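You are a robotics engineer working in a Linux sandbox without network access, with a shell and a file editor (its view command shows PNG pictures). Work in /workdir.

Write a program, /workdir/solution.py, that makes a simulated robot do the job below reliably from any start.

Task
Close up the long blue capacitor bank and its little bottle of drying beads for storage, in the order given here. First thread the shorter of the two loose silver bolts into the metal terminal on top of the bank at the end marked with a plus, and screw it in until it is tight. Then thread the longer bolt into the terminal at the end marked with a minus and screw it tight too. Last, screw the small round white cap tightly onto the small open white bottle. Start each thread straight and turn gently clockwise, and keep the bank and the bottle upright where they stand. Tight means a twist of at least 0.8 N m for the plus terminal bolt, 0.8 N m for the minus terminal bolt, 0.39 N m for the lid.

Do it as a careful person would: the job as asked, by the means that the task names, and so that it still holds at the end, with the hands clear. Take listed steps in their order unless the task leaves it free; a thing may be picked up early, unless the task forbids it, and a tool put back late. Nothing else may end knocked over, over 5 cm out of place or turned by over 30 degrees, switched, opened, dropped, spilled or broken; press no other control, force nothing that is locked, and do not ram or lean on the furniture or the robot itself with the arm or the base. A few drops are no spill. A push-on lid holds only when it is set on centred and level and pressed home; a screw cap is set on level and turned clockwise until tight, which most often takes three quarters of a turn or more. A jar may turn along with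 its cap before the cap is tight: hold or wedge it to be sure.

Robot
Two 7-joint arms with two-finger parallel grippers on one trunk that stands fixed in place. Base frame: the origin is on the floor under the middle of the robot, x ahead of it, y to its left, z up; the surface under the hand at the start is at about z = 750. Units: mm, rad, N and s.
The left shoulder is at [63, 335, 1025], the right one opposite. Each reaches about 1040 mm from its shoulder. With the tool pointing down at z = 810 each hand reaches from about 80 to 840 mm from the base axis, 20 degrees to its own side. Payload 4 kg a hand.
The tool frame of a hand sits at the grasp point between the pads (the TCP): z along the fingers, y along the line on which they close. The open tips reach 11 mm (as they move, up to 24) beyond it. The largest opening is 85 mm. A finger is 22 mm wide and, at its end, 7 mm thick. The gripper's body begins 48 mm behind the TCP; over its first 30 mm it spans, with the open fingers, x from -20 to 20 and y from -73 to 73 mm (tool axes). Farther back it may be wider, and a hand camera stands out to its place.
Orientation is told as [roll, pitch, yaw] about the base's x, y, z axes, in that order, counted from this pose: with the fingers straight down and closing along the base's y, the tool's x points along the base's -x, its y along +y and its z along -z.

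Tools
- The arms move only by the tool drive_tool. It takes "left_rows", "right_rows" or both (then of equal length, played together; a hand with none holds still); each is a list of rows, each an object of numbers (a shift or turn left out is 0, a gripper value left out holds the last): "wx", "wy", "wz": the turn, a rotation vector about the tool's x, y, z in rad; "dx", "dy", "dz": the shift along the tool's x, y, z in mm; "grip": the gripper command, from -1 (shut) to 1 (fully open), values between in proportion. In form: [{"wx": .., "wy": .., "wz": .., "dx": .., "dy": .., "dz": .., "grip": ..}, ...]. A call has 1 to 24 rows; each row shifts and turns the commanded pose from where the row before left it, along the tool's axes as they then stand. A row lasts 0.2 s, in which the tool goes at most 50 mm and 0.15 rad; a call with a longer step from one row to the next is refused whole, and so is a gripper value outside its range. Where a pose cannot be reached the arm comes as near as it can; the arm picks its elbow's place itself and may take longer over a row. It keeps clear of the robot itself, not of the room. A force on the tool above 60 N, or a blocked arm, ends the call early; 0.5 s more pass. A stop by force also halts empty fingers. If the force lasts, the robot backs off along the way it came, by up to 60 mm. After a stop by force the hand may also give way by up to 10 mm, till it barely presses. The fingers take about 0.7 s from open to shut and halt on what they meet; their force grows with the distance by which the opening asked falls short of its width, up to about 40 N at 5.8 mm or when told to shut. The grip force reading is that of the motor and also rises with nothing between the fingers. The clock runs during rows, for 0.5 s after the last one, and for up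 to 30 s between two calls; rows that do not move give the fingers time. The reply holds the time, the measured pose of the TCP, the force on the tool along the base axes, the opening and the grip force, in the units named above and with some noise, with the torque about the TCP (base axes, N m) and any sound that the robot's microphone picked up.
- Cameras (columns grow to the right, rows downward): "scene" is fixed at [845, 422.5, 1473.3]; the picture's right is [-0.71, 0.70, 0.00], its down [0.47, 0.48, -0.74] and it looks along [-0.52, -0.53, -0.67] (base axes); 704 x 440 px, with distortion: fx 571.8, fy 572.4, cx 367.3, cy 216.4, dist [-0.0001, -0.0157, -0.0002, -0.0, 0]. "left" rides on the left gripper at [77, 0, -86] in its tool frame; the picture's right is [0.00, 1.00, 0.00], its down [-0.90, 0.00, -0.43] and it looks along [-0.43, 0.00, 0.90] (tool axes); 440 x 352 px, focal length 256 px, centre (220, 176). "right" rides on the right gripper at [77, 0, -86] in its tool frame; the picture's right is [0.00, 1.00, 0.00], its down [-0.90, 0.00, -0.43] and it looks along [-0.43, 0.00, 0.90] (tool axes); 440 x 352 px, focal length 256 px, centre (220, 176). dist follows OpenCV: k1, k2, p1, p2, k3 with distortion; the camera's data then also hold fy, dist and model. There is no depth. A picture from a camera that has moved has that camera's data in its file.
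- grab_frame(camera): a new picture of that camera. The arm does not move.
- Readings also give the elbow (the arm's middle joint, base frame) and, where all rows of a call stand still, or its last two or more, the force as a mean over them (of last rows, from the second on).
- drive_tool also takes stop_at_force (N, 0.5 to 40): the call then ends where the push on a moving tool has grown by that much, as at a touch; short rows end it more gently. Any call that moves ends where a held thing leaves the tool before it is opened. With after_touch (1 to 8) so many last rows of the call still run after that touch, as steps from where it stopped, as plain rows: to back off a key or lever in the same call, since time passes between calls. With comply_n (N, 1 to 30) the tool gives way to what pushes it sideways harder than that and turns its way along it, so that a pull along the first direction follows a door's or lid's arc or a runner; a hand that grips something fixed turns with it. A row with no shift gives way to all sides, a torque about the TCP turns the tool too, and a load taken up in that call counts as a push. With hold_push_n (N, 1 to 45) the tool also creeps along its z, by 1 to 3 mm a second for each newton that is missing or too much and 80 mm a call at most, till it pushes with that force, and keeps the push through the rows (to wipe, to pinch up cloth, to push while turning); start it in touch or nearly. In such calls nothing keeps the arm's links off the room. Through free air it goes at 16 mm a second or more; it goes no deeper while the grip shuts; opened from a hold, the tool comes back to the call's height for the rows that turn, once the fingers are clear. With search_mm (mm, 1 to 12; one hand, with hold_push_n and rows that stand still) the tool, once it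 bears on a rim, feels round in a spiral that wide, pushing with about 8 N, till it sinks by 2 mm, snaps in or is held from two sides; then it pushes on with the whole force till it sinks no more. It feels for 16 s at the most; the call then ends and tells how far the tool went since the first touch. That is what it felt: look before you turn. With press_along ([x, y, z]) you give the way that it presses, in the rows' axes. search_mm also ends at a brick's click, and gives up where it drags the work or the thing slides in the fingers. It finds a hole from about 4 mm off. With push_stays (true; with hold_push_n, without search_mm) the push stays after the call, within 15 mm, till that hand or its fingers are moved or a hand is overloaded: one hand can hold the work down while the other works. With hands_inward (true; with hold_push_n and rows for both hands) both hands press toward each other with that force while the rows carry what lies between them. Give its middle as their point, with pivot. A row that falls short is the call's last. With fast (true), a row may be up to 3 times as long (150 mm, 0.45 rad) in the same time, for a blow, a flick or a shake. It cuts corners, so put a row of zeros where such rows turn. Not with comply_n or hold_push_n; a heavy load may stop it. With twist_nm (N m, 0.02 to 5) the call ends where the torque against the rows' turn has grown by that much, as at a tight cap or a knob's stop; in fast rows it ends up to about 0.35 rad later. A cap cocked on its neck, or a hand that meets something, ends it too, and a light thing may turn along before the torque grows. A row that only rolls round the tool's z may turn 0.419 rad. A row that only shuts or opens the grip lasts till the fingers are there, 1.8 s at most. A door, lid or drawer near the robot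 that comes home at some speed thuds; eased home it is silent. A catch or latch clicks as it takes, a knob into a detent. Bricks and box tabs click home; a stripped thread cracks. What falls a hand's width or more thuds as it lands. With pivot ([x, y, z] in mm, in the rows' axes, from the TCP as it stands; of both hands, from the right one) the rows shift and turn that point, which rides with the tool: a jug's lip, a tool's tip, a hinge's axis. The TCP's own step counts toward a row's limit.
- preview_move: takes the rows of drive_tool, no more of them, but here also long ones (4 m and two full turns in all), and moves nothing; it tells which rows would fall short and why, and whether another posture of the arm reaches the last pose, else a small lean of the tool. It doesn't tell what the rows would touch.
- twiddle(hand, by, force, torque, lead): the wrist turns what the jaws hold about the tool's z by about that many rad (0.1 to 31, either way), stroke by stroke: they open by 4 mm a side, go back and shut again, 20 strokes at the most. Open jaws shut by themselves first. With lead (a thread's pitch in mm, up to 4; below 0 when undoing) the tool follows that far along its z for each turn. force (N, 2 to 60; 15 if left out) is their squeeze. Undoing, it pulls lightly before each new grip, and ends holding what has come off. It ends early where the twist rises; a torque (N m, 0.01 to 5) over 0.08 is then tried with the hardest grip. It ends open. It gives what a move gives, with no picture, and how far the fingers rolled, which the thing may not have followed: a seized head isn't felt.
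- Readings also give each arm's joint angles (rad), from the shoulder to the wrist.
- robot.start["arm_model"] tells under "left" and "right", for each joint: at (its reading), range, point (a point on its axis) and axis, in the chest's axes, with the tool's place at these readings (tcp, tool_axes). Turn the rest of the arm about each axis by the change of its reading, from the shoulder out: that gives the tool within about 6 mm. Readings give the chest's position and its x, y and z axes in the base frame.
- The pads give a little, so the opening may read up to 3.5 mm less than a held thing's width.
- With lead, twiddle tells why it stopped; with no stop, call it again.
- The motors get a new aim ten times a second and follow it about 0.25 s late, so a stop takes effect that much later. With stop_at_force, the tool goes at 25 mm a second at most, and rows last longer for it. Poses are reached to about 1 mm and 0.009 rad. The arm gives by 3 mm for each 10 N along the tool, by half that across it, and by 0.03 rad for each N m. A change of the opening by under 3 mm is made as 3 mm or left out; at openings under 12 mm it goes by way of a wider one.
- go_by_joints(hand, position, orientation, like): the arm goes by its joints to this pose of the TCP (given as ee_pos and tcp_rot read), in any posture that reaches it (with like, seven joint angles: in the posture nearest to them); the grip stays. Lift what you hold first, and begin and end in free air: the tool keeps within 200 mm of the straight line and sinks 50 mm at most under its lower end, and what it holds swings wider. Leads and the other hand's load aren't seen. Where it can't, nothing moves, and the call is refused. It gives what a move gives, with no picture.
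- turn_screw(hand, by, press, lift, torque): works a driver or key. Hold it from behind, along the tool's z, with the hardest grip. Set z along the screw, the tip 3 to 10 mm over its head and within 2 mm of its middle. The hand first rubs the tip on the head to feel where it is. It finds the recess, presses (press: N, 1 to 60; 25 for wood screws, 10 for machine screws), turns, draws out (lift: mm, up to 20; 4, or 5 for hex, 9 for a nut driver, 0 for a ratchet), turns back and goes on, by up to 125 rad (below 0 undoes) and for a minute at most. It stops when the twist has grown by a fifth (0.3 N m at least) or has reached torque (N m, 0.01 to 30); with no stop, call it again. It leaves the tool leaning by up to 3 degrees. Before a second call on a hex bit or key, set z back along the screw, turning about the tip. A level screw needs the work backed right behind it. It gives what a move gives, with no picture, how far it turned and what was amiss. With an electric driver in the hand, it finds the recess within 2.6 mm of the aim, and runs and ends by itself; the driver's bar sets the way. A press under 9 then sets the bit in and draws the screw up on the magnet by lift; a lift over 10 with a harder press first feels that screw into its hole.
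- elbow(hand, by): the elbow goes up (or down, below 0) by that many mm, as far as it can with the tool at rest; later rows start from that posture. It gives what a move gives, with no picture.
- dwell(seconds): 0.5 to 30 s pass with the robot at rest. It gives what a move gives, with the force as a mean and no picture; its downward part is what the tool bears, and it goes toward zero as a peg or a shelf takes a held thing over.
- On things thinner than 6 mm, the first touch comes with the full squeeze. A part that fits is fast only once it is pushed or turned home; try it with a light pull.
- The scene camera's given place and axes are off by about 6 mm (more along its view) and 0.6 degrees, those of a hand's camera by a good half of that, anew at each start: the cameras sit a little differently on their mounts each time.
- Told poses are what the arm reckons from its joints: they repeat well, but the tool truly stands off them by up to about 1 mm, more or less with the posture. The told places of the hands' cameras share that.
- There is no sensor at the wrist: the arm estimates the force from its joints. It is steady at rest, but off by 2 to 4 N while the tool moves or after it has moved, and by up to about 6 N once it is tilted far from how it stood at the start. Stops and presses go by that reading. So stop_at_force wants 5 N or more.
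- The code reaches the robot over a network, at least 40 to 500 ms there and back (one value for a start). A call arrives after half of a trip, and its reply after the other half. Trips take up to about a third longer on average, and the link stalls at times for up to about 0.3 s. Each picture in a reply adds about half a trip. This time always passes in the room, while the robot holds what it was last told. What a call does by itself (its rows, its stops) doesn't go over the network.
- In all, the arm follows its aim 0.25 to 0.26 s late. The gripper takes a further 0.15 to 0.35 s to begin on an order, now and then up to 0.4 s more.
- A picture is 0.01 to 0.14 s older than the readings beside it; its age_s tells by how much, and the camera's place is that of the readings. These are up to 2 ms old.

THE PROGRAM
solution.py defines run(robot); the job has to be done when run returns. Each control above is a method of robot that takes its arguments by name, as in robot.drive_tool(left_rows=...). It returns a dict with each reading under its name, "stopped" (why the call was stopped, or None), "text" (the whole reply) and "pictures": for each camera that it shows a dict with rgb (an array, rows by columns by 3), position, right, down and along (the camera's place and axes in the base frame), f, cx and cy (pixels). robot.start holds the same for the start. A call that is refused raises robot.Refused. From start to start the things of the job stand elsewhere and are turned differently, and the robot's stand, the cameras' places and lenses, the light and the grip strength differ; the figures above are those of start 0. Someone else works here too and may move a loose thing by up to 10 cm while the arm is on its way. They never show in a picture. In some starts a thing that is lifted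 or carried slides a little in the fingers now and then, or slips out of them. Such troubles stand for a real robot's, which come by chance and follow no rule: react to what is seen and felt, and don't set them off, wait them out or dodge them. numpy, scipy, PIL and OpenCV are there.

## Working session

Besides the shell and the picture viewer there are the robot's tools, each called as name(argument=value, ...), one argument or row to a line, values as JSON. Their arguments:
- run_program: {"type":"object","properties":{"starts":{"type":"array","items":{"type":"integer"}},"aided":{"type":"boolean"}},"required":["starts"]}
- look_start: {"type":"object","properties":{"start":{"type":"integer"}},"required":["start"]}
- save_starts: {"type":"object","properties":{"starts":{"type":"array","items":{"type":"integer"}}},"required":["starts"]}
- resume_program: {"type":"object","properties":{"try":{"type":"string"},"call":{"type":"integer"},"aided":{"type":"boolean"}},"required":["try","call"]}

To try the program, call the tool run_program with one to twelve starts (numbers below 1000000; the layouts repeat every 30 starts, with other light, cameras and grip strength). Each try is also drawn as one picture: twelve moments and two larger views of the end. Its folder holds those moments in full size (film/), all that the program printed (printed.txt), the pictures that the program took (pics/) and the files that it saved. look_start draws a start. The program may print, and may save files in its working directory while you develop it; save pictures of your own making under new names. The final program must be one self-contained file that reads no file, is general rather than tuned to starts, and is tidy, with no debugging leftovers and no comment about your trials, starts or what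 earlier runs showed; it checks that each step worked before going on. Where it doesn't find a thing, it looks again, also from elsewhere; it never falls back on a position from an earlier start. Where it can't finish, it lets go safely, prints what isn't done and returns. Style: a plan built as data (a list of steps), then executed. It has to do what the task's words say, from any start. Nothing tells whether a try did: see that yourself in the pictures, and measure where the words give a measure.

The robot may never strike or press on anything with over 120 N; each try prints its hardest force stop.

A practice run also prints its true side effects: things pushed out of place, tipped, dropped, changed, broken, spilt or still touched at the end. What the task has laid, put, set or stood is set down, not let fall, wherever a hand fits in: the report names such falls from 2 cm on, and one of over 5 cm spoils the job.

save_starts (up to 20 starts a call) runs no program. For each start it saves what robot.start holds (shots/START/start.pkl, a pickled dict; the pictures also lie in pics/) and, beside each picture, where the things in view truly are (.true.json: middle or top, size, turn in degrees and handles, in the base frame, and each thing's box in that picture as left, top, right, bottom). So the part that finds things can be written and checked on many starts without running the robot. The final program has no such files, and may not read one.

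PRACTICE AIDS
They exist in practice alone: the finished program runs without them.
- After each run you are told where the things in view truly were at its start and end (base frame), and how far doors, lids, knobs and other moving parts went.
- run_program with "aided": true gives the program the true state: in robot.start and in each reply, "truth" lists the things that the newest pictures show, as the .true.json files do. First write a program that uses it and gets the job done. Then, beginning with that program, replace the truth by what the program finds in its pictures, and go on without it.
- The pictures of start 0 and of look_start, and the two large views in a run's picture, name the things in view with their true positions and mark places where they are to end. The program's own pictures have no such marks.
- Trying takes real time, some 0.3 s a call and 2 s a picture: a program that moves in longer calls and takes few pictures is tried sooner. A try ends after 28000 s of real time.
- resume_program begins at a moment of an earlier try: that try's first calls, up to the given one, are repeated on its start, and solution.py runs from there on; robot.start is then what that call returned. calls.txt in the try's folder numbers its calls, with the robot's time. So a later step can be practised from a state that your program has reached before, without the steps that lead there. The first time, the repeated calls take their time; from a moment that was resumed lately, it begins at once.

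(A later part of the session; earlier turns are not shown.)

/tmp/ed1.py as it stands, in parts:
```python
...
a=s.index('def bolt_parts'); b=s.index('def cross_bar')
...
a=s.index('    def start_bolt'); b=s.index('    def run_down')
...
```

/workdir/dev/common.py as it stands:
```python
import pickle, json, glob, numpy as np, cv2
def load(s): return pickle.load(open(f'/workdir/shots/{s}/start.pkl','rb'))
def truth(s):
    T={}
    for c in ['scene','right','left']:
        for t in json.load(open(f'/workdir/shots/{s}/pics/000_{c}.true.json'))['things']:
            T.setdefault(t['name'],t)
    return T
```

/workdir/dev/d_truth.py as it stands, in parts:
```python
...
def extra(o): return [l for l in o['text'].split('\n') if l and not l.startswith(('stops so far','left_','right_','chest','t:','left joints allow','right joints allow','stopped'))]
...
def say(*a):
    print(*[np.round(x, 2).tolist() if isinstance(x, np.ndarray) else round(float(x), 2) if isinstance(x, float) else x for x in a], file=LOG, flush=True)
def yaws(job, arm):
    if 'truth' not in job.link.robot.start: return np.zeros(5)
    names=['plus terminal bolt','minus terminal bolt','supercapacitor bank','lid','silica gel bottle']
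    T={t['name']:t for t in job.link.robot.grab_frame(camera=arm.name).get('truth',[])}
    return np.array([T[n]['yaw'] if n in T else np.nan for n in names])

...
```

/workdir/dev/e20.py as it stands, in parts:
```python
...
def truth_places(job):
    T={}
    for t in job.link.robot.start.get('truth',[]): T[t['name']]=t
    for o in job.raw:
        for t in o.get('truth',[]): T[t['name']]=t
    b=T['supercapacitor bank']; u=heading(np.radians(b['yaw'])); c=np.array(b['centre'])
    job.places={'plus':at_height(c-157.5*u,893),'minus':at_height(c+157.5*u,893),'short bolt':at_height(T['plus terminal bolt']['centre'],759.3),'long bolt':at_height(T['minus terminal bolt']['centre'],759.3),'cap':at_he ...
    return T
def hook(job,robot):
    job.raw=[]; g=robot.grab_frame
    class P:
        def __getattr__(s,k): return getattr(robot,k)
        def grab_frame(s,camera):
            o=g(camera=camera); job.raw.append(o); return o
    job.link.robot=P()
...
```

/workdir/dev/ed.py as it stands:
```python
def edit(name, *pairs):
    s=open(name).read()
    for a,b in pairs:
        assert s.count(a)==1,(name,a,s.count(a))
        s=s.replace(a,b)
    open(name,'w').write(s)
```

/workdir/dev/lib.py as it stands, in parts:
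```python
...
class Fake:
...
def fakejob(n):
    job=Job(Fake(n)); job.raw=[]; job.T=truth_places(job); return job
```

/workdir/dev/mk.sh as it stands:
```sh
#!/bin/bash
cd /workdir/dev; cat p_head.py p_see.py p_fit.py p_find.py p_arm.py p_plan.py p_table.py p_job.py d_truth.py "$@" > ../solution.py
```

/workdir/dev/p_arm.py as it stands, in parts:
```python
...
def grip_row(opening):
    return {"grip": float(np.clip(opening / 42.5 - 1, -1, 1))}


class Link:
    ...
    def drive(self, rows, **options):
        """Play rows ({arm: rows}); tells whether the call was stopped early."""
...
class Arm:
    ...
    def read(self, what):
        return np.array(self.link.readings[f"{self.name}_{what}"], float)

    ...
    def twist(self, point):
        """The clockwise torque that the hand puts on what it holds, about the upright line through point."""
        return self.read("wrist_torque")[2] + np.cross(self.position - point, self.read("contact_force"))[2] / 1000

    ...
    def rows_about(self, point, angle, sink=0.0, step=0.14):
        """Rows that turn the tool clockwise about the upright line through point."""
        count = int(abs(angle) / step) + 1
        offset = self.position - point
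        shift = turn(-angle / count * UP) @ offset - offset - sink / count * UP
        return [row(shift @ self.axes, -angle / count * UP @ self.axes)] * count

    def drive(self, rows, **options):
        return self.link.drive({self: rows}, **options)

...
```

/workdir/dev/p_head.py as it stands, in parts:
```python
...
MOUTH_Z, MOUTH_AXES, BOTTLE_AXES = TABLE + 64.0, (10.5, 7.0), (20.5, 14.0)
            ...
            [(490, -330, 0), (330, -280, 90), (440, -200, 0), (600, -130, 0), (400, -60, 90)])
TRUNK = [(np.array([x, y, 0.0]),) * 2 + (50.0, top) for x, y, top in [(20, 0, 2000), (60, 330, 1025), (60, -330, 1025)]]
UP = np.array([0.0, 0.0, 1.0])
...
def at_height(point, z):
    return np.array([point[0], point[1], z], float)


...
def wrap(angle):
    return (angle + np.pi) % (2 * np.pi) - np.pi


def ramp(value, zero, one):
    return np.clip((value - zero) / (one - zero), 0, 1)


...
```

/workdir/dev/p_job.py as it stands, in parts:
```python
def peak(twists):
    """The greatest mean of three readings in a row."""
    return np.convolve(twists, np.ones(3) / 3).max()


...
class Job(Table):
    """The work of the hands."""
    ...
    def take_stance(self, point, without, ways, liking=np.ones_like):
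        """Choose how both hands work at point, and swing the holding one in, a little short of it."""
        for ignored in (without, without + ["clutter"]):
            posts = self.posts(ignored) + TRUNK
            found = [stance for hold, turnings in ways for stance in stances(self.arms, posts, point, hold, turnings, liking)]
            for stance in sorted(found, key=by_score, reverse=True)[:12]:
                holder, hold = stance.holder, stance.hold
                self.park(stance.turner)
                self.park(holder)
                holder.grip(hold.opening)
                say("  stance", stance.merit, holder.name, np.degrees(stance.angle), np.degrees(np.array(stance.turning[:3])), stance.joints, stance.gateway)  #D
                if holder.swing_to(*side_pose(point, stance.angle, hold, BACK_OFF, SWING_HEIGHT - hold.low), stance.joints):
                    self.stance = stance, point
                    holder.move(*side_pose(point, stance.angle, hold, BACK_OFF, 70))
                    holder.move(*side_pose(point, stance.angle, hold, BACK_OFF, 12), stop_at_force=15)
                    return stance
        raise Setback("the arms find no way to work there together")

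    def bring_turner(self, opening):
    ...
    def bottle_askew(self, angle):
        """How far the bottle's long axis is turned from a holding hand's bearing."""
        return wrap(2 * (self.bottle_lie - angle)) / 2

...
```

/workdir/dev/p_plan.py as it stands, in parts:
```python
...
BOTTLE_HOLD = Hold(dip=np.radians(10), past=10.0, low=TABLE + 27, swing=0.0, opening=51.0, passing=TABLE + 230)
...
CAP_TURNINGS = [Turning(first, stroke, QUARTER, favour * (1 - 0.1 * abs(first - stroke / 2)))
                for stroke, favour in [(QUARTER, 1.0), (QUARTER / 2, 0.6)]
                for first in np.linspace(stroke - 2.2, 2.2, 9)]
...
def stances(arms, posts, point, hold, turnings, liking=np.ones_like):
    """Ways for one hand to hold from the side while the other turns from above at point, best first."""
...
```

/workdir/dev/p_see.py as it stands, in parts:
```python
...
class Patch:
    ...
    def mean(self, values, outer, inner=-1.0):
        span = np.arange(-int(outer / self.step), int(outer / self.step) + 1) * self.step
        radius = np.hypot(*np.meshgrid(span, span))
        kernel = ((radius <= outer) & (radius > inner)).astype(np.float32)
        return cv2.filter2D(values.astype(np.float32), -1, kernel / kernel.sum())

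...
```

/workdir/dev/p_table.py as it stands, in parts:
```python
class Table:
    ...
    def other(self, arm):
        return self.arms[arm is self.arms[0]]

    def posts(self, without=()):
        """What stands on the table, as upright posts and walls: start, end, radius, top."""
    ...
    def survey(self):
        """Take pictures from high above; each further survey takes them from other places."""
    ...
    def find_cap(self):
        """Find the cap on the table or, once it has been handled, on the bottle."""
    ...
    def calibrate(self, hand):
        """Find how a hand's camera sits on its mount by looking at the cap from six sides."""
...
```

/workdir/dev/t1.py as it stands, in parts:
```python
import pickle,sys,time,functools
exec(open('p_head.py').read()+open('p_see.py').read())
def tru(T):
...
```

```bash
cd /workdir/dev; cat e41.py; cat tw.py; grep -h REFUSED ../runs/050_start2{69,53}/trace.txt | sed -E 's/.*the robot refused/refused/' | sort | uniq -c; for d in ../runs/041_start*; do echo == $d; grep -E "twists|probe|PROBE" $d/log.txt | cut -c1-190 | head -12; done | head -70
```

```text
def run(robot):
    job=Job(robot); hook(job,robot)
    job.survey(); job.find_cap(); job.calibrate('left'); job.calibrate('right'); T=truth_places(job)
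    DATA={}
    def pack(views):
        out=[]
        for v in views:
            p=dict(v.picture); p['png']=cv2.imencode('.png',np.asarray(p.pop('rgb')))[1]
            arm=next(a for a,q in job.pictures if q is v.picture)
            out.append((p,arm.camera_error))
        return out
    def now(first):
        T={}
        for o in job.raw[first:]:
            for t in o.get('truth',[]): T[t['name']]=t
        return T
    def save(): pickle.dump(DATA,open('ident.pkl','wb'))
    DATA['T']=T; DATA['places']=dict(job.places); DATA['survey']=pack(job.views()); DATA['close']=[]
    views=job.views()
    found=sorted((max((standing_match(views,p,L) for L in (52,68)),key=by_score) for p in spots(views,'bolt') if all(apart(p,job.places[n])>28 for n in ('cap','bottle','short bolt','long bolt'))),key=by_score,reverse=True)
    for name,p in [(n,job.places[n]) for n in BOLT_LENGTH]+[('false',f[1]) for f in found[:3]]:
        try:
            vs=job.look_closely(p,SLANT); DATA['close'].append((name,p,pack(vs)))
            say(name,p,[round(float(standing_match(vs,p,L)[0]),2) for L in (52,68)])
        except Setback as e: say('SETBACK',e)
    save()
    rng=np.random.default_rng(int(abs(job.places['plus'][0])*10))
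    DATA['drops']={}
    for bolt,term in (('short bolt','plus'),('long bolt','minus'),('cap','bottle')):
        try:
            start=job.places[bolt]
            job.pick_bolt(bolt,term) if bolt!='cap' else job.pick_cap()
            arm=job.carrier(); u=rng.uniform(0.1,1.0); p=start+u*(job.places[term]-start)
            job.travel(arm,at_height(p,job.floor(start,job.places[term])+arm.hanging),arm.axes)
            DATA['drops'][bolt]=arm.position; say('drop',bolt,u,arm.position)
            arm.let_go(); job.park(arm)
        except Setback as e:
            say('SETBACK',e); job.back_off()
    first=len(job.raw); job.survey(); T2=now(first); DATA['T2']=T2; DATA['survey2']=pack(job.views()); DATA['close2']=[]
    for name,tn in (('short bolt','plus terminal bolt'),('long bolt','minus terminal bolt'),('cap','lid')):
        if tn in T2:
            say(name,{k:v for k,v in T2[tn].items() if k not in('box','name','size')},[T2[n]['centre'] for n in T2 if n.startswith(tn[:-4]) and n!=tn])
            try:
                p=np.array(T2[tn]['centre']); DATA['close2'].append((name,p,pack(job.look_closely(p,SLANT))))
            except Setback as e: say('SETBACK',e)
        else: say(name,'unseen')
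    DATA['T2']=now(first); save()
import re,sys,glob,numpy as np
nan=np.nan
for d in sorted(glob.glob(f'/workdir/runs/{sys.argv[1]}_start*')):
    L=open(d+'/log.txt').read().split('STEP')
    for i,b in enumerate(L):
        if 'tighten the' in b.split('\n')[0]:
            k=0 if 'short' in b.split('\n')[0] else 1
            rows=[(eval(m[0]),float(m[1]),eval(m[2]),eval(m[3])) for m in re.findall(r'twists (\[.*?\]) peak (\S+) (\[.*?\]) (\[.*?\])',b)]
            if not rows: continue
            strokes=[eval(x.replace(' ',',').replace('[,','[').replace(',,',',').replace(',,',',').replace(',,',',').replace('[,','['))[k] for x in re.findall(r'stroke tw \S+ (\[.*?\])',L[i-1])]
            st=re.search(r'stance (\S+) (\S+) (\S+) (\[.*?\])',b)
            y0=rows[0][3][k]-rows[0][3][2]
            print(d[-3:],'sl'[k],st[2][0],st[3],eval(st[4]),'grip',rows[1][2][0],'strokes',strokes[-5:],'gain',[float((y0-(r[3][k]-r[3][2])+180)%360-180) for r in rows[1:]],'peaks',[r[1] for r in rows[1:]],'idle sd',round(np.std(rows[0][0]),2))
    216 refused: it found no way there; nothing moved
== ../runs/041_start186
PROBE start [-125.0, 90.0, -111.0]
PROBE 0.03 before [0.23, -0.02] held [[0.23, 0.13, 0.16], [-0.05, 0.01, -0.05]] open [0.13, -0.07] diff [0.05, 0.04] sum 0.09 spring [0.04, 0.04] [-127.0, 90.0, -111.0]
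PROBE 0.06 before [0.21, -0.04] held [[0.43, 0.31, 0.32], [-0.09, -0.11, -0.12]] open [0.12, -0.16] diff [0.23, 0.05] sum 0.28 spring [-0.0, 0.5] [-129.0, 90.0, -111.0]
PROBE 0.06 before [0.32, -0.02] held [[0.47, 0.62, 0.56], [0.12, 0.04, 0.03]] open [0.3, -0.13] diff [0.25, 0.19] sum 0.44 spring [0.67, 0.5] [-130.0, 90.0, -111.0]
PROBE 0.09 before [0.27, -0.11] held [[0.23, 0.2, 0.26], [0.11, 0.17, 0.13]] open [0.22, -0.08] diff [0.01, 0.22] sum 0.23 spring [0.53, 0.5] [-131.0, 90.0, -111.0]
PROBE 0.09 before [0.21, -0.08] held [[0.54, 0.45, 0.45], [0.2, 0.18, 0.15]] open [0.22, -0.14] diff [0.26, 0.32] sum 0.58 spring [-0.08, -0.0] [-131.0, 90.0, -111.0]
PROBE 0.12 before [0.41, -0.25] held [[0.62, 0.59, 0.63], [0.26, 0.17, 0.08]] open [0.24, -0.07] diff [0.37, 0.24] sum 0.61 spring [0.53, 0.5] [-132.0, 90.0, -111.0]
PROBE 0.12 before [0.29, -0.11] held [[0.78, 0.62, 0.68], [0.23, 0.22, 0.2]] open [0.47, -0.13] diff [0.22, 0.35] sum 0.57 spring [0.46, 0.54] [-132.0, 90.0, -111.0]
PROBE 0.15 before [0.36, -0.02] held [[0.59, 0.56, 0.46], [0.07, 0.01, 0.03]] open [0.12, -0.1] diff [0.42, 0.13] sum 0.55 spring [0.55, 0.1] [-132.0, 90.0, -111.0]
PROBE 0.15 before [0.3, -0.12] held [[0.43, 0.38, 0.3], [0.25, 0.17, 0.12]] open [0.11, -0.14] diff [0.26, 0.32] sum 0.58 spring [0.04, 0.55] [-132.0, 90.0, -111.0]
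PROBE 0.18 before [0.43, -0.18] held [[0.66, 0.65, 0.58], [0.04, 0.02, 0.04]] open [0.17, -0.08] diff [0.45, 0.11] sum 0.57 spring [0.55, 0.53] [-133.0, 90.0, -111.0]
PROBE 0.18 before [0.26, -0.07] held [[0.35, 0.28, 0.26], [0.21, 0.08, -0.02]] open [0.11, -0.11] diff [0.19, 0.2] sum 0.39 spring [0.04, 0.61] [-133.0, 90.0, -111.0]
== ../runs/041_start189
PROBE start [179.0, nan, 93.0]
PROBE 0.03 before [0.06, 0.04] held [[0.38, 0.28, 0.41], [0.27, 0.25, 0.33]] open [0.17, 0.09] diff [0.18, 0.19] sum 0.38 spring [0.48, 0.5] [177.0, nan, 93.0]
PROBE 0.06 before [0.24, 0.08] held [[0.46, 0.18, 0.29], [0.29, 0.3, 0.18]] open [0.15, 0.06] diff [0.16, 0.19] sum 0.35 spring [0.48, 0.63] [175.0, nan, 93.0]
PROBE 0.06 before [0.22, 0.03] held [[0.51, 0.52, 0.47], [0.42, 0.37, 0.36]] open [0.21, 0.1] diff [0.29, 0.28] sum 0.57 spring [0.55, 0.61] [172.0, nan, 93.0]
PROBE 0.09 before [0.19, 0.1] held [[0.62, 0.59, 0.57], [0.41, 0.39, 0.35]] open [0.2, 0.02] diff [0.39, 0.36] sum 0.75 spring [0.88, 0.76] [170.0, nan, 93.0]
PROBE 0.09 before [0.33, 0.03] held [[0.77, 0.62, 0.64], [0.49, 0.43, 0.39]] open [0.46, 0.05] diff [0.21, 0.39] sum 0.6 spring [0.07, 0.84] [170.0, nan, 93.0]
PROBE 0.12 before [0.19, -0.07] held [[0.79, 0.76, 0.75], [0.41, 0.35, 0.31]] open [0.29, -0.02] diff [0.48, 0.38] sum 0.86 spring [0.5, 0.59] [169.0, nan, 92.0]
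PROBE 0.12 before [0.26, -0.01] held [[0.53, 0.54, 0.45], [0.46, 0.41, 0.39]] open [0.14, 0.0] diff [0.36, 0.42] sum 0.78 spring [0.54, 0.88] [169.0, nan, 92.0]
PROBE 0.15 before [0.24, 0.06] held [[0.64, 0.66, 0.65], [0.52, 0.48, 0.47]] open [-0.01, 0.04] diff [0.66, 0.46] sum 1.11 spring [0.97, 0.92] [168.0, nan, 92.0]
PROBE 0.15 before [0.18, 0.04] held [[0.85, 0.83, 0.78], [0.42, 0.39, 0.4]] open [0.46, 0.01] diff [0.36, 0.39] sum 0.76 spring [0.55, 0.5] [168.0, nan, 92.0]
PROBE 0.18 before [0.2, -0.11] held [[0.56, 0.58, 0.57], [0.4, 0.36, 0.34]] open [0.15, -0.12] diff [0.43, 0.49] sum 0.92 spring [0.88, -0.08] [167.0, nan, 92.0]
PROBE 0.18 before [0.29, -0.05] held [[0.72, 0.67, 0.7], [0.5, 0.5, 0.43]] open [0.18, -0.04] diff [0.51, 0.52] sum 1.03 spring [1.05, 0.04] [167.0, nan, 92.0]
== ../runs/041_start190
PROBE start [-125.0, nan, 116.0]
PROBE 0.03 before [-0.22, 0.08] held [[-0.05, -0.1, -0.11], [0.25, 0.25, 0.26]] open [-0.31, 0.07] diff [0.22, 0.18] sum 0.4 spring [0.02, 0.29] [-127.0, nan, 116.0]
PROBE 0.06 before [-0.07, 0.03] held [[0.19, 0.18, 0.27], [0.39, 0.37, 0.39]] open [-0.03, 0.21] diff [0.24, 0.17] sum 0.41 spring [0.55, 0.52] [-130.0, nan, 116.0]
PROBE 0.06 before [0.04, 0.18] held [[0.01, -0.0, -0.02], [0.4, 0.37, 0.34]] open [-0.1, 0.05] diff [0.09, 0.32] sum 0.41 spring [0.0, 0.59] [-132.0, nan, 116.0]
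PROBE 0.09 before [-0.01, 0.13] held [[0.31, 0.29, 0.26], [0.41, 0.4, 0.41]] open [0.27, 0.03] diff [0.02, 0.38] sum 0.4 spring [0.5, 0.74] [-134.0, nan, 116.0]
PROBE 0.09 before [-0.04, 0.18] held [[0.11, 0.08, 0.1], [0.43, 0.4, 0.38]] open [-0.03, 0.13] diff [0.12, 0.27] sum 0.4 spring [0.46, 0.5] [-134.0, nan, 115.0]
PROBE 0.12 before [0.1, 0.07] held [[0.56, 0.53, 0.51], [0.37, 0.35, 0.35]] open [-0.12, 0.22] diff [0.65, 0.14] sum 0.79 spring [0.46, 0.55] [-135.0, nan, 115.0]
PROBE 0.12 before [-0.06, 0.06] held [[0.03, -0.02, -0.04], [0.52, 0.5, 0.44]] open [0.11, 0.14] diff [-0.12, 0.35] sum 0.23 spring [0.52, 0.53] [-135.0, nan, 115.0]
PROBE 0.15 before [0.03, 0.11] held [[0.21, 0.17, 0.15], [0.58, 0.56, 0.57]] open [-0.28, 0.03] diff [0.45, 0.54] sum 1.0 spring [0.46, 0.54] [-136.0, nan, 115.0]
PROBE 0.15 before [-0.11, 0.13] held [[0.43, 0.27, 0.26], [0.44, 0.46, 0.42]] open [-0.05, 0.02] diff [0.37, 0.42] sum 0.79 spring [0.52, 0.52] [-136.0, nan, 115.0]
PROBE 0.18 before [-0.0, 0.03] held [[0.09, 0.1, 0.06], [0.65, 0.66, 0.61]] open [-0.25, 0.13] diff [0.34, 0.51] sum 0.85 spring [0.5, 0.5] [-136.0, nan, 115.0]
PROBE 0.18 before [-0.03, 0.08] held [[0.17, 0.15, 0.15], [0.67, 0.63, 0.59]] open [0.11, 0.1] diff [0.04, 0.53] sum 0.57 spring [0.61, 0.53] [-136.0, nan, 115.0]
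```

```bash
cd /workdir/runs; for d in 041_start*; do echo "== $d"; grep -E "PROBE" $d/log.txt | sed -E 's/PROBE ([0-9.]+) .* sum ([-0-9.]+) spring.*\] \[([-0-9.]+),.* ([-0-9.]+)\]/\1:\2@\3/' | tr '\n' ' '; echo; grep twists $d/log.txt | cut -c1-200; done; echo; for s in 265 269 253 261; do echo == $s; grep twists 050_start$s/log.txt | head -14 | sed -E 's/, /,/g; s/0\././g' | cut -c1-150; done; ls ../dev/*.md ../dev/*.txt 2>/dev/null
```

```text
== 041_start186
PROBE start [-125.0, 90.0, -111.0] 0.03:0.09@-127.0 0.06:0.28@-129.0 0.06:0.44@-130.0 0.09:0.23@-131.0 0.09:0.58@-131.0 0.12:0.61@-132.0 0.12:0.57@-132.0 0.15:0.55@-132.0 0.15:0.58@-132.0 0.18:0.57@-133.0 0.18:0.39@-133.0 0.21:0.69@-134.0 0.21:0.32@-134.0 0.25:1.04@-135.0 0.3:0.83@-135.0 0.4:0.97@-136.0 0.15:0.33@-136.0 0.15:0.59@-136.0 
== 041_start189
PROBE start [179.0, nan, 93.0] 0.03:0.38@177.0 0.06:0.35@175.0 0.06:0.57@172.0 0.09:0.75@170.0 0.09:0.6@170.0 0.12:0.86@169.0 0.12:0.78@169.0 0.15:1.11@168.0 0.15:0.76@168.0 0.18:0.92@167.0 0.18:1.03@167.0 0.21:1.05@166.0 0.21:0.99@166.0 0.25:1.11@165.0 0.3:1.25@164.0 0.4:0.46@162.0 0.15:0.77@162.0 0.15:0.61@162.0 
== 041_start190
PROBE start [-125.0, nan, 116.0] 0.03:0.4@-127.0 0.06:0.41@-130.0 0.06:0.41@-132.0 0.09:0.4@-134.0 0.09:0.4@-134.0 0.12:0.79@-135.0 0.12:0.23@-135.0 0.15:1.0@-136.0 0.15:0.79@-136.0 0.18:0.85@-136.0 0.18:0.57@-136.0 0.21:0.7@-137.0 0.21:0.93@-137.0 0.25:0.65@-138.0 0.3:0.33@-138.0 0.4:0.42@-138.0 0.15:0.55@-138.0 0.15:0.94@-138.0 

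== 265
   twists [-.22,-.45,-.5,-.52,-.39,-.35,-.17,-.21,-.28,-.44,-.45] peak -.07 [.1,.0] [-167.0,9.0,-91.0,9.0,-63.0]
   twists [.05,.27,.18,.65,.26,.61,.42,.49,.45,.48,.22] peak .51 [32.7,32.9] [-177.0,9.0,-91.0,9.0,-63.0]
   twists [.44,.44,.35,.35,.34,.24,.29,.43,.44,.31,.27] peak .41 [33.6,32.7] [-177.0,9.0,-91.0,9.0,-63.0]
   twists [.5,.39,.25,.28,.22,.57,.47,.63,.49,.64,.34] peak .59 [32.9,32.8] [-178.0,9.0,-91.0,9.0,-63.0]
   twists [.49,.5,.39,.52,.61,.68,.83,.96,.56,.47,.68] peak .82 [32.8,33.4] [-178.0,9.0,-91.0,9.0,-63.0]
   twists [.56,.07,.07,.21,.64,.49,.55,.6,.49,.1,.3] peak .56 [33.0,32.9] [-178.0,9.0,-91.0,9.0,-63.0]
   twists [.32,.25,.33,.52,.56,.74,.59,.8,.78,.62,.31] peak .73 [32.9,33.1] [-178.0,9.0,-91.0,9.0,-63.0]
   twists [.31,.41,.45,.45,.52,.49,.64,.83,.9,.58,.09] peak .79 [33.1,32.4] [-178.0,9.0,-92.0,9.0,-63.0]
   twists [-.33,-.25,-.2,-.21,-.23,-.28,-.33,-.27,-.42,-.28,-.42] peak -.11 [.0,.0] [nan,157.0,-92.0,nan,-63.0]
   twists [.1,.44,.49,.36,.53,.35,.53,.8,.9,.76,.54] peak .82 [32.3,32.6] [-178.0,145.0,-92.0,nan,-63.0]
   twists [.74,.75,1.02,.15,.14,.25,.12,.21,.37,.63,.64] peak .84 [32.6,32.9] [-178.0,145.0,-92.0,nan,-63.0]
   twists [.41,1.07,.83,.55,.52,.54,.05,.29,.43,.6,.81] peak .81 [32.9,32.8] [-178.0,145.0,-92.0,nan,-63.0]
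   twists [.46,.52,.75,.45,.55,.47,.3,.29,.54,.52,.61] peak .58 [32.8,32.5] [nan,145.0,-92.0,nan,-63.0]
   twists [.63,.58,.51,.35,.12,.4,.48,.27,.63,.61,.71] peak .65 [32.8,33.5] [nan,145.0,-92.0,nan,-63.0]
== 269
   twists [.67,.95,.81,.82,.82,.69,.74,.83,.78,.79,.78] peak .86 [.1,.1] [163.0,9.0,-78.0,9.0,15.0]
   twists [.03,.16,.55,.75,.49,.0,-.05,.11,.49,.42,.57] peak .6 [36.6,37.0] [153.0,9.0,-78.0,9.0,15.0]
   twists [.34,.52,.56,.61,.75,.73,.38,.4,.51,.42,.71] peak .69 [37.1,36.9] [151.0,9.0,-78.0,9.0,15.0]
   twists [.45,.37,.46,.77,.79,.7,.38,.45,.69,.41,.68] peak .76 [36.9,37.0] [151.0,9.0,-78.0,9.0,15.0]
   twists [.38,.51,.35,.72,.84,.85,.55,.72,.53,.46,.42] peak .8 [36.9,36.9] [151.0,9.0,-78.0,9.0,15.0]
   twists [.5,.43,.5,.61,.68,.8,.49,.52,.51,.46,.57] peak .7 [37.0,36.3] [151.0,9.0,-78.0,9.0,15.0]
   twists [.14,.04,.31,.29,.24,.17,.23,.21,.08,.25,.46] peak .28 [.1,.0] [nan,113.0,-78.0,nan,15.0]
   twists [.15,.28,.49,.61,.7,.6,.58,.64,.88,.93,.99] peak .94 [36.7,36.8] [nan,102.0,-78.0,nan,15.0]
   twists [.45,.67,.84,.51,.53,.55,.49,.46,.4,.8,1.05] peak .75 [37.3,36.6] [nan,101.0,-78.0,nan,15.0]
   twists [.46,.6,.74,.69,.59,.42,.49,.41,.84,.96,1.17] peak .99 [36.6,37.0] [nan,101.0,-78.0,nan,15.0]
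== 253
   twists [-.19,-.32,-.25,-.27,-.27,-.26,-.4,-.34,-.46,-.55,-.53] peak -.06 [.0,.0] [-89.0,9.0,-1.0,9.0,-57.0]
   twists [.16,.38,.41,.51,.45,.61,.58,.61,.3,.29,.35] peak .6 [36.5,36.8] [-101.0,9.0,-2.0,9.0,-57.0]
   twists [.74,.72,.67,.63,.64,.82,.75,.81,.19,.26,.32] peak .79 [36.3,36.5] [-101.0,9.0,-2.0,9.0,-57.0]
   twists [.59,.43,.43,.31,.41,.56,.64,.96,.79,.83,.51] peak .86 [36.3,36.7] [-101.0,9.0,-2.0,9.0,-57.0]
   twists [.42,.47,.37,.25,.34,.52,.77,.85,.53,.23,.43] peak .72 [37.0,36.8] [-102.0,9.0,-2.0,9.0,-57.0]
   twists [.71,.45,.64,.34,.32,.4,.54,.78,.78,.87,.51] peak .81 [36.9,36.0] [-101.0,9.0,-2.0,9.0,-57.0]
   twists [-.09,.18,-.04,-.21,-.09,-.16,-.24,.02,-.19,-.15,-.35] peak .03 [.1,.0] [nan,-91.0,-2.0,nan,-57.0]
   twists [.25,.36,.29,.62,.81,.69,.4,.68,.46,.25,.34] peak .7 [36.4,37.0] [nan,-103.0,-2.0,nan,-57.0]
   twists [.21,.08,.46,.69,.83,.95,.85,.44,.59,.42,.66] peak .88 [37.2,37.1] [nan,-103.0,-2.0,nan,-57.0]
   twists [.63,.49,.13,.44,.65,.73,.61,.43,.3,.37,.31] peak .66 [36.5,37.1] [nan,-103.0,-2.0,nan,-57.0]
   twists [.51,.45,.36,.61,.67,.85,.74,.43,.62,.47,.43] peak .75 [37.1,37.0] [nan,-103.0,-2.0,nan,-57.0]
   twists [.61,.49,.64,.58,.82,1.02,.79,.82,.64,.46,.42] peak .88 [36.7,36.8] [nan,-104.0,-2.0,nan,-57.0]
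== 261
   twists [-.22,-.09,.28,.22,-.04,.15,.22,.29,.33,.58,.13] peak .4 [.1,.1] [-178.0,nan,112.0,nan,-144.0]
   twists [.07,.39,.23,.16,.47,.15,.23,.58,.96,1.12,1.17] peak 1.08 [34.4,35.3] [172.0,nan,112.0,nan,-144.0]
   twists [.13,.34,.51,.52,.54,.6,.61,.67,.57,.93,1.0] peak .84 [35.4,34.7] [17.0,nan,112.0,nan,-144.0]
   twists [.27,.25,.46,.73,.94,.42,.73,.86,.7,.69,.44] peak .77 [34.7,35.2] [169.0,nan,112.0,nan,-144.0]
   twists [-.03,.23,.06,.06,.28,.18,-.06,.03,-.06,-.07,-.09] peak .18 [.0,.0] [169.0,-144.0,112.0,9.0,-144.0]
   twists [.45,.52,.83,.77,.92,.9,.5,.3,.08,.35,.44] peak .86 [34.8,34.7] [169.0,-155.0,111.0,9.0,-144.0]
   twists [.59,.15,.45,.74,1.01,.78,.89,.65,.54,.39,-.04] peak .89 [34.4,34.3] [169.0,-155.0,111.0,9.0,-144.0]
   twists [.84,.73,.73,.9,.92,.89,.72,.59,.51,.22,.46] peak .9 [34.7,34.8] [169.0,-155.0,111.0,9.0,-144.0]
   twists [-.14,-.05,-.09,.09,.05,-.02] peak .04 [35.1,.1] [nan,-155.0,111.0,99.0,-144.0]
   twists [.4,.43,.48,.73,.7] peak .64 [34.8,34.1] [nan,-155.0,111.0,-163.0,-143.0]
```

```bash
cd /workdir/dev; ls e*.py | tr '\n' ' '; echo; grep -l "twiddle" e*.py | tr '\n' ' '; echo; grep -l "fast" e*.py | tr '\n' ' '; echo; for f in e42.py e43.py e45.py e46.py; do echo "--- $f"; head -c 1800 $f; done
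```

```text
e1.py e10.py e11.py e12.py e13.py e14.py e2.py e20.py e21.py e22.py e23.py e24.py e25.py e3.py e30.py e31.py e32.py e33.py e4.py e40.py e41.py e42.py e43.py e44.py e48.py e5.py e6.py e7.py e8.py e9.py ed.py 
e11.py e3.py e4.py e7.py 

--- e42.py

def twist_probe(self, centres, hold):
    angles={arm:arm.angle for arm in centres}; turner=self.stance[0].turner
    def gauge():
        R=[]
        for _ in range(3):
            self.link.drive({arm:[{}]*3 for arm in centres})
            R.append([arm.twist(c) for arm,c in centres.items()]+[np.degrees(arm.angle) for arm in centres])
        return np.array(R)
    say('PROBE start',yaws(self,turner)[:3])
    for total in [0.03,0.06,0.06,0.09,0.09,0.12,0.12,0.15,0.15,0.18,0.18,0.21,0.21,0.25,0.3,0.4,0.15,0.15]:
        for arm in centres: arm.take('washer',28)
        g0=gauge()
        self.link.drive({arm:arm.rows_about(c,total,step=0.016) for arm,c in centres.items()})
        g1=gauge()
        self.link.drive({arm:[grip_row(hold.opening),{},{}] for arm in centres})
        g2=gauge()
        say('PROBE',total,'before',g0.mean(0)[:2],'held',g1[:,:2].T,'open',g2.mean(0)[:2],'diff',(g1-g2).mean(0)[:2],'sum',float((g1-g2).mean(0)[:2].sum()),'spring',(g1-g2).mean(0)[2:],yaws(self,turner)[:3])
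        self.link.drive({arm:arm.rows_about(c,wrap(arm.angle-angles[arm]))+[{}] for arm,c in centres.items()})
    return 1.0
Job.twist_washer=twist_probe
def run(robot):
    job=Job(robot); hook(job,robot)
    job.survey(); job.find_cap(); job.calibrate('left'); job.calibrate('right'); truth_places(job)
    for f in (job.pick_bolt,job.start_bolt,job.run_down,job.tighten_bolt): f('short bolt','plus')
--- e43.py

def run(robot):
    job=Job(robot); hook(job,robot); arm=job.arms[1]; P=np.array([595.7,-237.9,954.0]); angle=arm.angle; dip=QUARTER
    rng=np.random.default_rng(1)
    def tilt(): 
        return [(np.array(t['centre']),t['tilt']) for t in robot.grab_frame(camera='right')['truth'] if t['name']=='minus terminal bolt'][0]
    for i in range(64):
        mode=i%4; off=np.r_[rng.normal(0,0.7,2),0]
        arm.move(P+off+8*UP,pointing(angle,dip),within=0.7)
        if mode==0: arm.drive([row(-UP@arm.axes)]*24,stop_at_force=7)
        if mode==1: arm.drive([row(-UP@arm.axes)]*12+[{}])
        if mode==2: arm.drive([row(-0.5*UP@arm.axes)]*24,stop_at_force=5)
        if mode==3: arm.drive([row(-3*UP@arm.axes)]*2+[{}]); arm.drive([{}]*5,hold_push_n=6,press_along=(-UP@arm.axes).tolist())
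        c,t=tilt(); d=(c-arm.position)@heading(angle)
        say(mode,arm.position-P,arm.read('contact_force')[2],t,d,(arm.link.readings['stopped'] or '')[:18])
        arm.rise(8)
        if t>=2:
            dip+=np.radians(t)*np.sign(d+0.5)
            if abs(dip-QUARTER)>0.6: break
--- e45.py
--- e46.pyhead: cannot open 'e45.py' for reading: No such file or directory
head: cannot open 'e46.py' for reading: No such file or directory
```

```bash
cd /workdir/dev; cat lib.py; ls t*.py | tr '\n' ' '; grep -l "BOTTLE_HOLD" t*.py; grep -h "stance" ../runs/0{3,4,50}*_start*/log.txt | grep -v "26.36\|21.2\|14.32" | awk '{print $3,$4,$8,$9,$10}' | sort | uniq -c | sort -k2,2 -k4,4 | head -70
```

```text
import sys; sys.path.insert(0,'/workdir/dev')
from common import *
for _f in 'p_head p_see p_fit p_find p_arm p_plan p_table p_job d_truth'.split(): exec(compile(open(f'/workdir/dev/{_f}.py').read(),_f+'.py','exec'))
class Fake:
    def __init__(s,n): s.start=load(n); s.start['truth']=list(truth(n).values())
def fakejob(n):
    job=Job(Fake(n)); job.raw=[]; job.T=truth_places(job); return job
t1.py t10.py t11.py t12.py t13.py t14.py t15.py t16.py t17.py t18.py t19.py t2.py t20.py t21.py t22.py t23.py t24.py t25.py t26.py t27.py t28.py t29.py t3.py t30.py t31.py t32.py t33.py t34.py t35.py t4.py t5.py t6.py t7.py t8.py t9.py tw.py t2.py
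      1 left 228.0 [-0.68, 0.76, -0.61,
      1 left 264.0 [-0.72, 0.45, 0.08,
      1 left 300.0 [-0.81, 0.4, -0.25,
      1 left 300.0 [-1.23, 0.39, -0.25,
      1 left 276.0 [-1.27, 0.69, -0.57,
      1 right 108.0 [-0.02, 0.68, -0.42,
      1 right 96.0 [0.25, 0.58, -0.37,
      1 right 114.0 [0.3, 1.02, -0.49,
      1 right 108.0 [0.31, 0.61, -0.34,
      1 right 96.0 [0.4, 0.78, -0.77,
      1 right 96.0 [0.41, 0.78, -0.76,
      1 right 84.0 [0.57, 0.52, 0.06,
      1 right 84.0 [0.63, 0.67, 0.03,
      1 right 126.0 [0.69, 0.86, 0.12,
      1 right 84.0 [0.7, 0.74, 0.03,
      1 right 84.0 [0.78, 0.52, 0.13,
      1 right 84.0 [0.8, 0.49, 0.14,
      1 right 90.0 [0.8, 0.8, 0.3,
      1 right 108.0 [0.82, 0.76, 0.41,
      1 right 84.0 [0.85, 0.72, 0.1,
      1 right 66.0 [0.93, 0.66, 0.06,
      1 right 84.0 [0.96, 0.5, 0.17,
      1 right 84.0 [0.98, 0.51, 0.17,
      1 right 354.0 [1.14, 0.88, -0.51,
      1 right 84.0 [1.14, 0.63, 0.19,
      1 right 48.0 [1.16, 0.7, -0.16,
      1 right 66.0 [1.17, 0.48, 0.07,
      1 right 42.0 [1.19, 0.74, -0.43,
      3 right 66.0 [1.27, 0.42, -0.03,
     40 right 330.0 [2.21, 0.94, 0.91,
      8 right 330.0 [2.22, 0.95, 0.93,
     33 right 330.0 [2.22, 0.94, 0.93,
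     27 right 336.0 [2.26, 0.85, 0.84,
     12 right 354.0 [2.32, 0.91, 0.89,
      3 right 354.0 [2.34, 0.93, 0.94,
     60 right 0.0 [2.35, 0.82, 0.83,
     33 right 0.0 [2.4, 0.86, 0.94,
```

```bash
cd /workdir/dev; python - <<'E'
from ed import edit
edit('p_head.py',('''TRUNK = [(np.array([x, y, 0.0]),) * 2 + (50.0, top) for x, y, top in [(20, 0, 2000), (60, 330, 1025), (60, -330, 1025)]]''',
'''TRUNK = [(np.array([x, y]), np.array([back, y]), 50.0, top)
         for x, back, y, top in [(20, -400, 0, 2000), (60, 60, 330, 1025), (60, 60, -330, 1025)]]'''))
E
cat > t36.py <<'E'
from lib import *
from multiprocessing import Pool
def one(n):
    job=fakejob(n); job.mounted={'short bolt':'plus','long bolt':'minus','cap':'bottle'}
    for k in job.mounted: job.places.pop(k)
    job.bottle_lie=np.radians(job.T['silica gel bottle']['yaw'])
    liking=lambda angle: 0.2 + 0.8 * ramp(abs(job.bottle_askew(angle - 0.44)), 1.05, 0.7)
    S=stances(job.arms,job.posts(['bottle','cap'])+TRUNK,at_height(job.places['bottle'],MOUTH_Z-5),BOTTLE_HOLD,CAP_TURNINGS,liking)
    seen={}
    for s in S: seen.setdefault((s.holder.name[0],int(np.degrees(s.angle)//24*24)),(round(float(s.merit),2),round(float(s.joints[0]),1)))
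    return n,job.places['bottle'][:2].tolist(),' '.join(f"{k[0]}{k[1]}:{v[0]}/{v[1]}" for k,v in list(seen.items())[:7])
if __name__=='__main__':
    for r in Pool(6).map(one,range(30)): print(*r)
E
OMP_NUM_THREADS=1 python t36.py
```

```text
multiprocessing.pool.RemoteTraceback: 
"""
Traceback (most recent call last):
  File "/workdir/dev/t36.py", line 4, in one
    job=fakejob(n); job.mounted={'short bolt':'plus','long bolt':'minus','cap':'bottle'}
  File "/workdir/dev/lib.py", line 7, in fakejob
    job=Job(Fake(n)); job.raw=[]; job.T=truth_places(job); return job
                                        ~~~~~~~~~~~~^^^^^
  File "d_truth.py", line 9, in truth_places
    job.places={'plus':at_height(c-159.2*u,893),'minus':at_height(c+166.8*u,893),'short bolt':at_height(T['plus terminal bolt']['centre'],759.3),'long bolt':at_height(T['minus terminal bolt']['centre'],759.3),'cap':at_height(T['lid']['centre'],762),'bottle':at_height(T['silica gel bottle']['centre'],814)}
                                                                                                        ~^^^^^^^^^^^^^^^^^^^^^^
KeyError: 'plus terminal bolt'
"""

The above exception was the direct cause of the following exception:

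Traceback (most recent call last):
  File "/workdir/dev/t36.py", line 13, in <module>
    for r in Pool(6).map(one,range(30)): print(*r)
             ~~~~~~~~~~~^^^^^^^^^^^^^^^
KeyError: 'plus terminal bolt'
```

```bash
cd /workdir/dev; python - <<'E'
from ed import edit
edit('t36.py',('''    job=fakejob(n); job.mounted''','''    job=Job(Fake(n)); job.raw=[{'truth':[dict(name=k,centre=[0,0,0]) for k in ('plus terminal bolt','minus terminal bolt','lid')]}]
    try: job.T=truth_places(job)
    except KeyError as e: return n,e
    job.mounted'''))
E
OMP_NUM_THREADS=1 python t36.py
```

```text
0 [533.0, 185.0] r336:0.05/1.1
1 [455.0, 327.0] r48:0.42/0.9 r24:0.25/1.0 r96:0.06/0.4 r0:0.06/1.2
2 [547.0, 227.0] r24:0.15/0.7 r0:0.07/1.1 r336:0.04/1.2
3 [504.0, 385.0] r48:0.39/1.0 r24:0.35/1.0 r72:0.1/1.0 r96:0.06/0.6
4 [299.0, 257.0] r96:0.36/0.3 r72:0.18/0.9 l264:0.17/-1.3 l240:0.13/-1.2 r48:0.08/1.2 l288:0.08/-1.8 l216:0.05/-1.0
5 [259.0, 183.0] l240:0.12/-0.7 l264:0.1/-1.3 l216:0.05/-0.9 l288:0.01/-1.5 l192:0.01/-0.6 l0:0.0/2.8
6 [373.0, 249.0] r96:0.36/0.2 r72:0.35/0.7 l264:0.22/-1.2 r48:0.17/0.9 l240:0.16/-1.0 l288:0.14/-1.6 l216:0.03/-0.8
7 [303.0, 324.0] r120:0.19/0.6 r72:0.07/0.7 r96:0.07/0.6 r48:0.06/1.3 r144:0.03/0.7
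8 [513.0, 392.0] r48:0.39/0.9 r24:0.34/1.0 r72:0.34/1.0 r0:0.03/1.3
9 [489.0, 160.0] l240:0.24/-0.7 l264:0.23/-0.8 l288:0.15/-0.8 r336:0.13/1.2 r0:0.06/1.1 r24:0.02/0.9 l216:0.01/-0.5
10 [457.0, 418.0] r48:0.4/1.1 r72:0.39/1.1 r24:0.34/1.1
11 [433.0, 247.0] r72:0.34/0.5 r48:0.3/1.1 r24:0.23/1.0 l264:0.17/-1.1 l240:0.17/-0.9 r0:0.06/1.1 l288:0.04/-1.1
12 [464.0, 424.0] r48:0.38/1.2 r24:0.34/1.1
13 [306.0, 13.0] l240:0.05/-0.1 l216:0.03/-0.3 l192:0.02/-0.1
14 [396.0, 302.0] r72:0.33/0.8 r48:0.07/1.0 r0:0.01/1.2 r24:0.0/1.0
15 [338.0, 441.0] r48:0.16/1.1 r72:0.08/1.1 r24:0.04/1.2 r96:0.04/1.0
16 [461.0, 497.0] r72:0.24/0.8 r48:0.07/1.1 r24:0.06/1.2 r96:0.02/0.8
17 [381.0, 154.0] r96:0.37/0.1 r72:0.22/0.3 l240:0.18/-0.9 l264:0.15/-1.2 l216:0.09/-0.7 l288:0.01/-1.5
18 [371.0, 342.0] r48:0.44/1.2 r72:0.42/1.2 r96:0.32/0.3 r24:0.03/1.0
19 [502.0, 380.0] r72:0.27/0.8 r96:0.22/0.6 r48:0.08/0.9 r24:0.07/1.0 r0:0.0/1.3
20 [377.0, 322.0] r48:0.41/1.1 r72:0.17/0.8 r96:0.07/0.3 r0:0.03/1.3 r24:0.02/1.1
21 [379.0, 286.0] r72:0.4/0.8 r48:0.3/1.0 l264:0.21/-1.3 r96:0.15/0.3 l240:0.13/-1.2 l288:0.12/-1.6 r0:0.01/1.3
22 [399.0, 238.0] r120:0.27/0.3 r96:0.13/0.4 l288:0.12/-1.2 l264:0.09/-1.4 r48:0.05/1.2 l240:0.04/-1.0 l216:0.01/-0.8
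23 [400.0, 419.0] r24:0.35/1.2 r48:0.27/1.1 r72:0.08/1.2 r96:0.02/1.2
24 [495.0, 333.0] r72:0.38/0.6 r96:0.31/0.4 r48:0.13/0.9 r24:0.08/0.9 r0:0.07/1.2
25 [309.0, 406.0] r96:0.19/0.4 r72:0.15/0.5 r48:0.07/1.3
26 [348.0, 341.0] r72:0.08/1.0 r48:0.08/1.2 r96:0.06/0.4 r24:0.01/1.2
27 [660.0, 375.0] r0:0.1/1.1 r24:0.07/1.1 r48:0.06/1.0 r72:0.05/0.7
28 [348.0, 330.0] r72:0.08/1.0 r48:0.08/1.1 r96:0.07/0.4 r24:0.01/1.2
29 [306.0, 142.0] l240:0.16/-0.5 l216:0.12/-0.8 r96:0.08/0.1 l264:0.06/-0.3 l192:0.03/-0.4 r72:0.02/-0.4
```

```bash
cd /workdir/dev; python - <<'E'
from ed import edit
edit('p_job.py',('''            for stance in sorted(found, key=by_score, reverse=True)[:12]:
''','''            while found:
                stance = max(found, key=by_score)
'''),('''                    return stance
        raise''','''                    return stance
                found = [other for other in found if abs(other.joints - stance.joints).max() > 0.3]
        raise'''))
E
cat > e50.py <<'E'

def twist_probe(self, centres, hold):
    st_=self.stance[0]; holder,turner=st_.holder,st_.turner
    angles={arm:arm.angle for arm in centres}; idle={a:0.0 for a in centres}
    def back(offset=0.0):
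        self.link.drive({arm:[grip_row(hold.opening),{},{}] for arm in centres})
        self.link.drive({arm:arm.rows_about(c,wrap(arm.angle-angles[arm])+(offset if arm is turner else 0))+[{}] for arm,c in centres.items()})
    def steps(n):
        R=[]
        for _ in range(n):
            self.link.drive({arm:arm.rows_about(c,0.04,step=0.021)+[{}]*3 for arm,c in centres.items()})
            R.append([a.twist(centres[a])-idle[a] for a in (holder,turner)]+[holder.opening,turner.opening])
        return np.array(R)
    def yaw():
        y=yaws(self,turner); return y[0]-y[2]
    def take():
        for arm in centres: arm.take('washer',28)
    n=int(hold.swing/0.04); R=steps(n); idle={holder:R[:,0].mean(),turner:R[:,1].mean()}; y0=yaw()
    speed=[('slow',0.02),('slow',0.02),('mid',0.06),('mid',0.06),('quick',0.14),('quick',0.14)]
    phase=[('off',0.05),('off',-0.05),('off',0.1),('off',-0.1)]
    order=[('off',0.0)]*3+(speed+phase if int(self.places['plus'][0]*10)%2 else phase+speed)+[('fast',0.24)]*2
    for kind,x in order:
        back(x if kind=='off' else 0.0); take()
        if kind=='off':
            R=steps(n); say('   h',R[:,0],'t',R[:,1],'oh',R[:,2],'ot',R[:,3]); p=peak(R[:,:2].sum(1))
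        else:
            self.link.drive({arm:arm.rows_about(c,hold.swing,step=x)+[{}] for arm,c in centres.items()},**({'fast':True} if kind=='fast' else {})); p=0.0
        say('PROBE',kind,x,float((y0-yaw()+180)%360-180),float(p),float(turner.read('grasp_force')),yaws(self,turner)[2],extra(self.link.readings))
    back()
    return 1.0
Job.twist_washer=twist_probe
def run(robot):
    job=Job(robot); hook(job,robot)
    job.survey(); job.find_cap(); job.calibrate('left'); job.calibrate('right'); truth_places(job)
    for f in (job.pick_bolt,job.start_bolt,job.run_down,job.tighten_bolt): f('short bolt','plus')
E
./mk.sh e50.py
```

```text
(no output)
```

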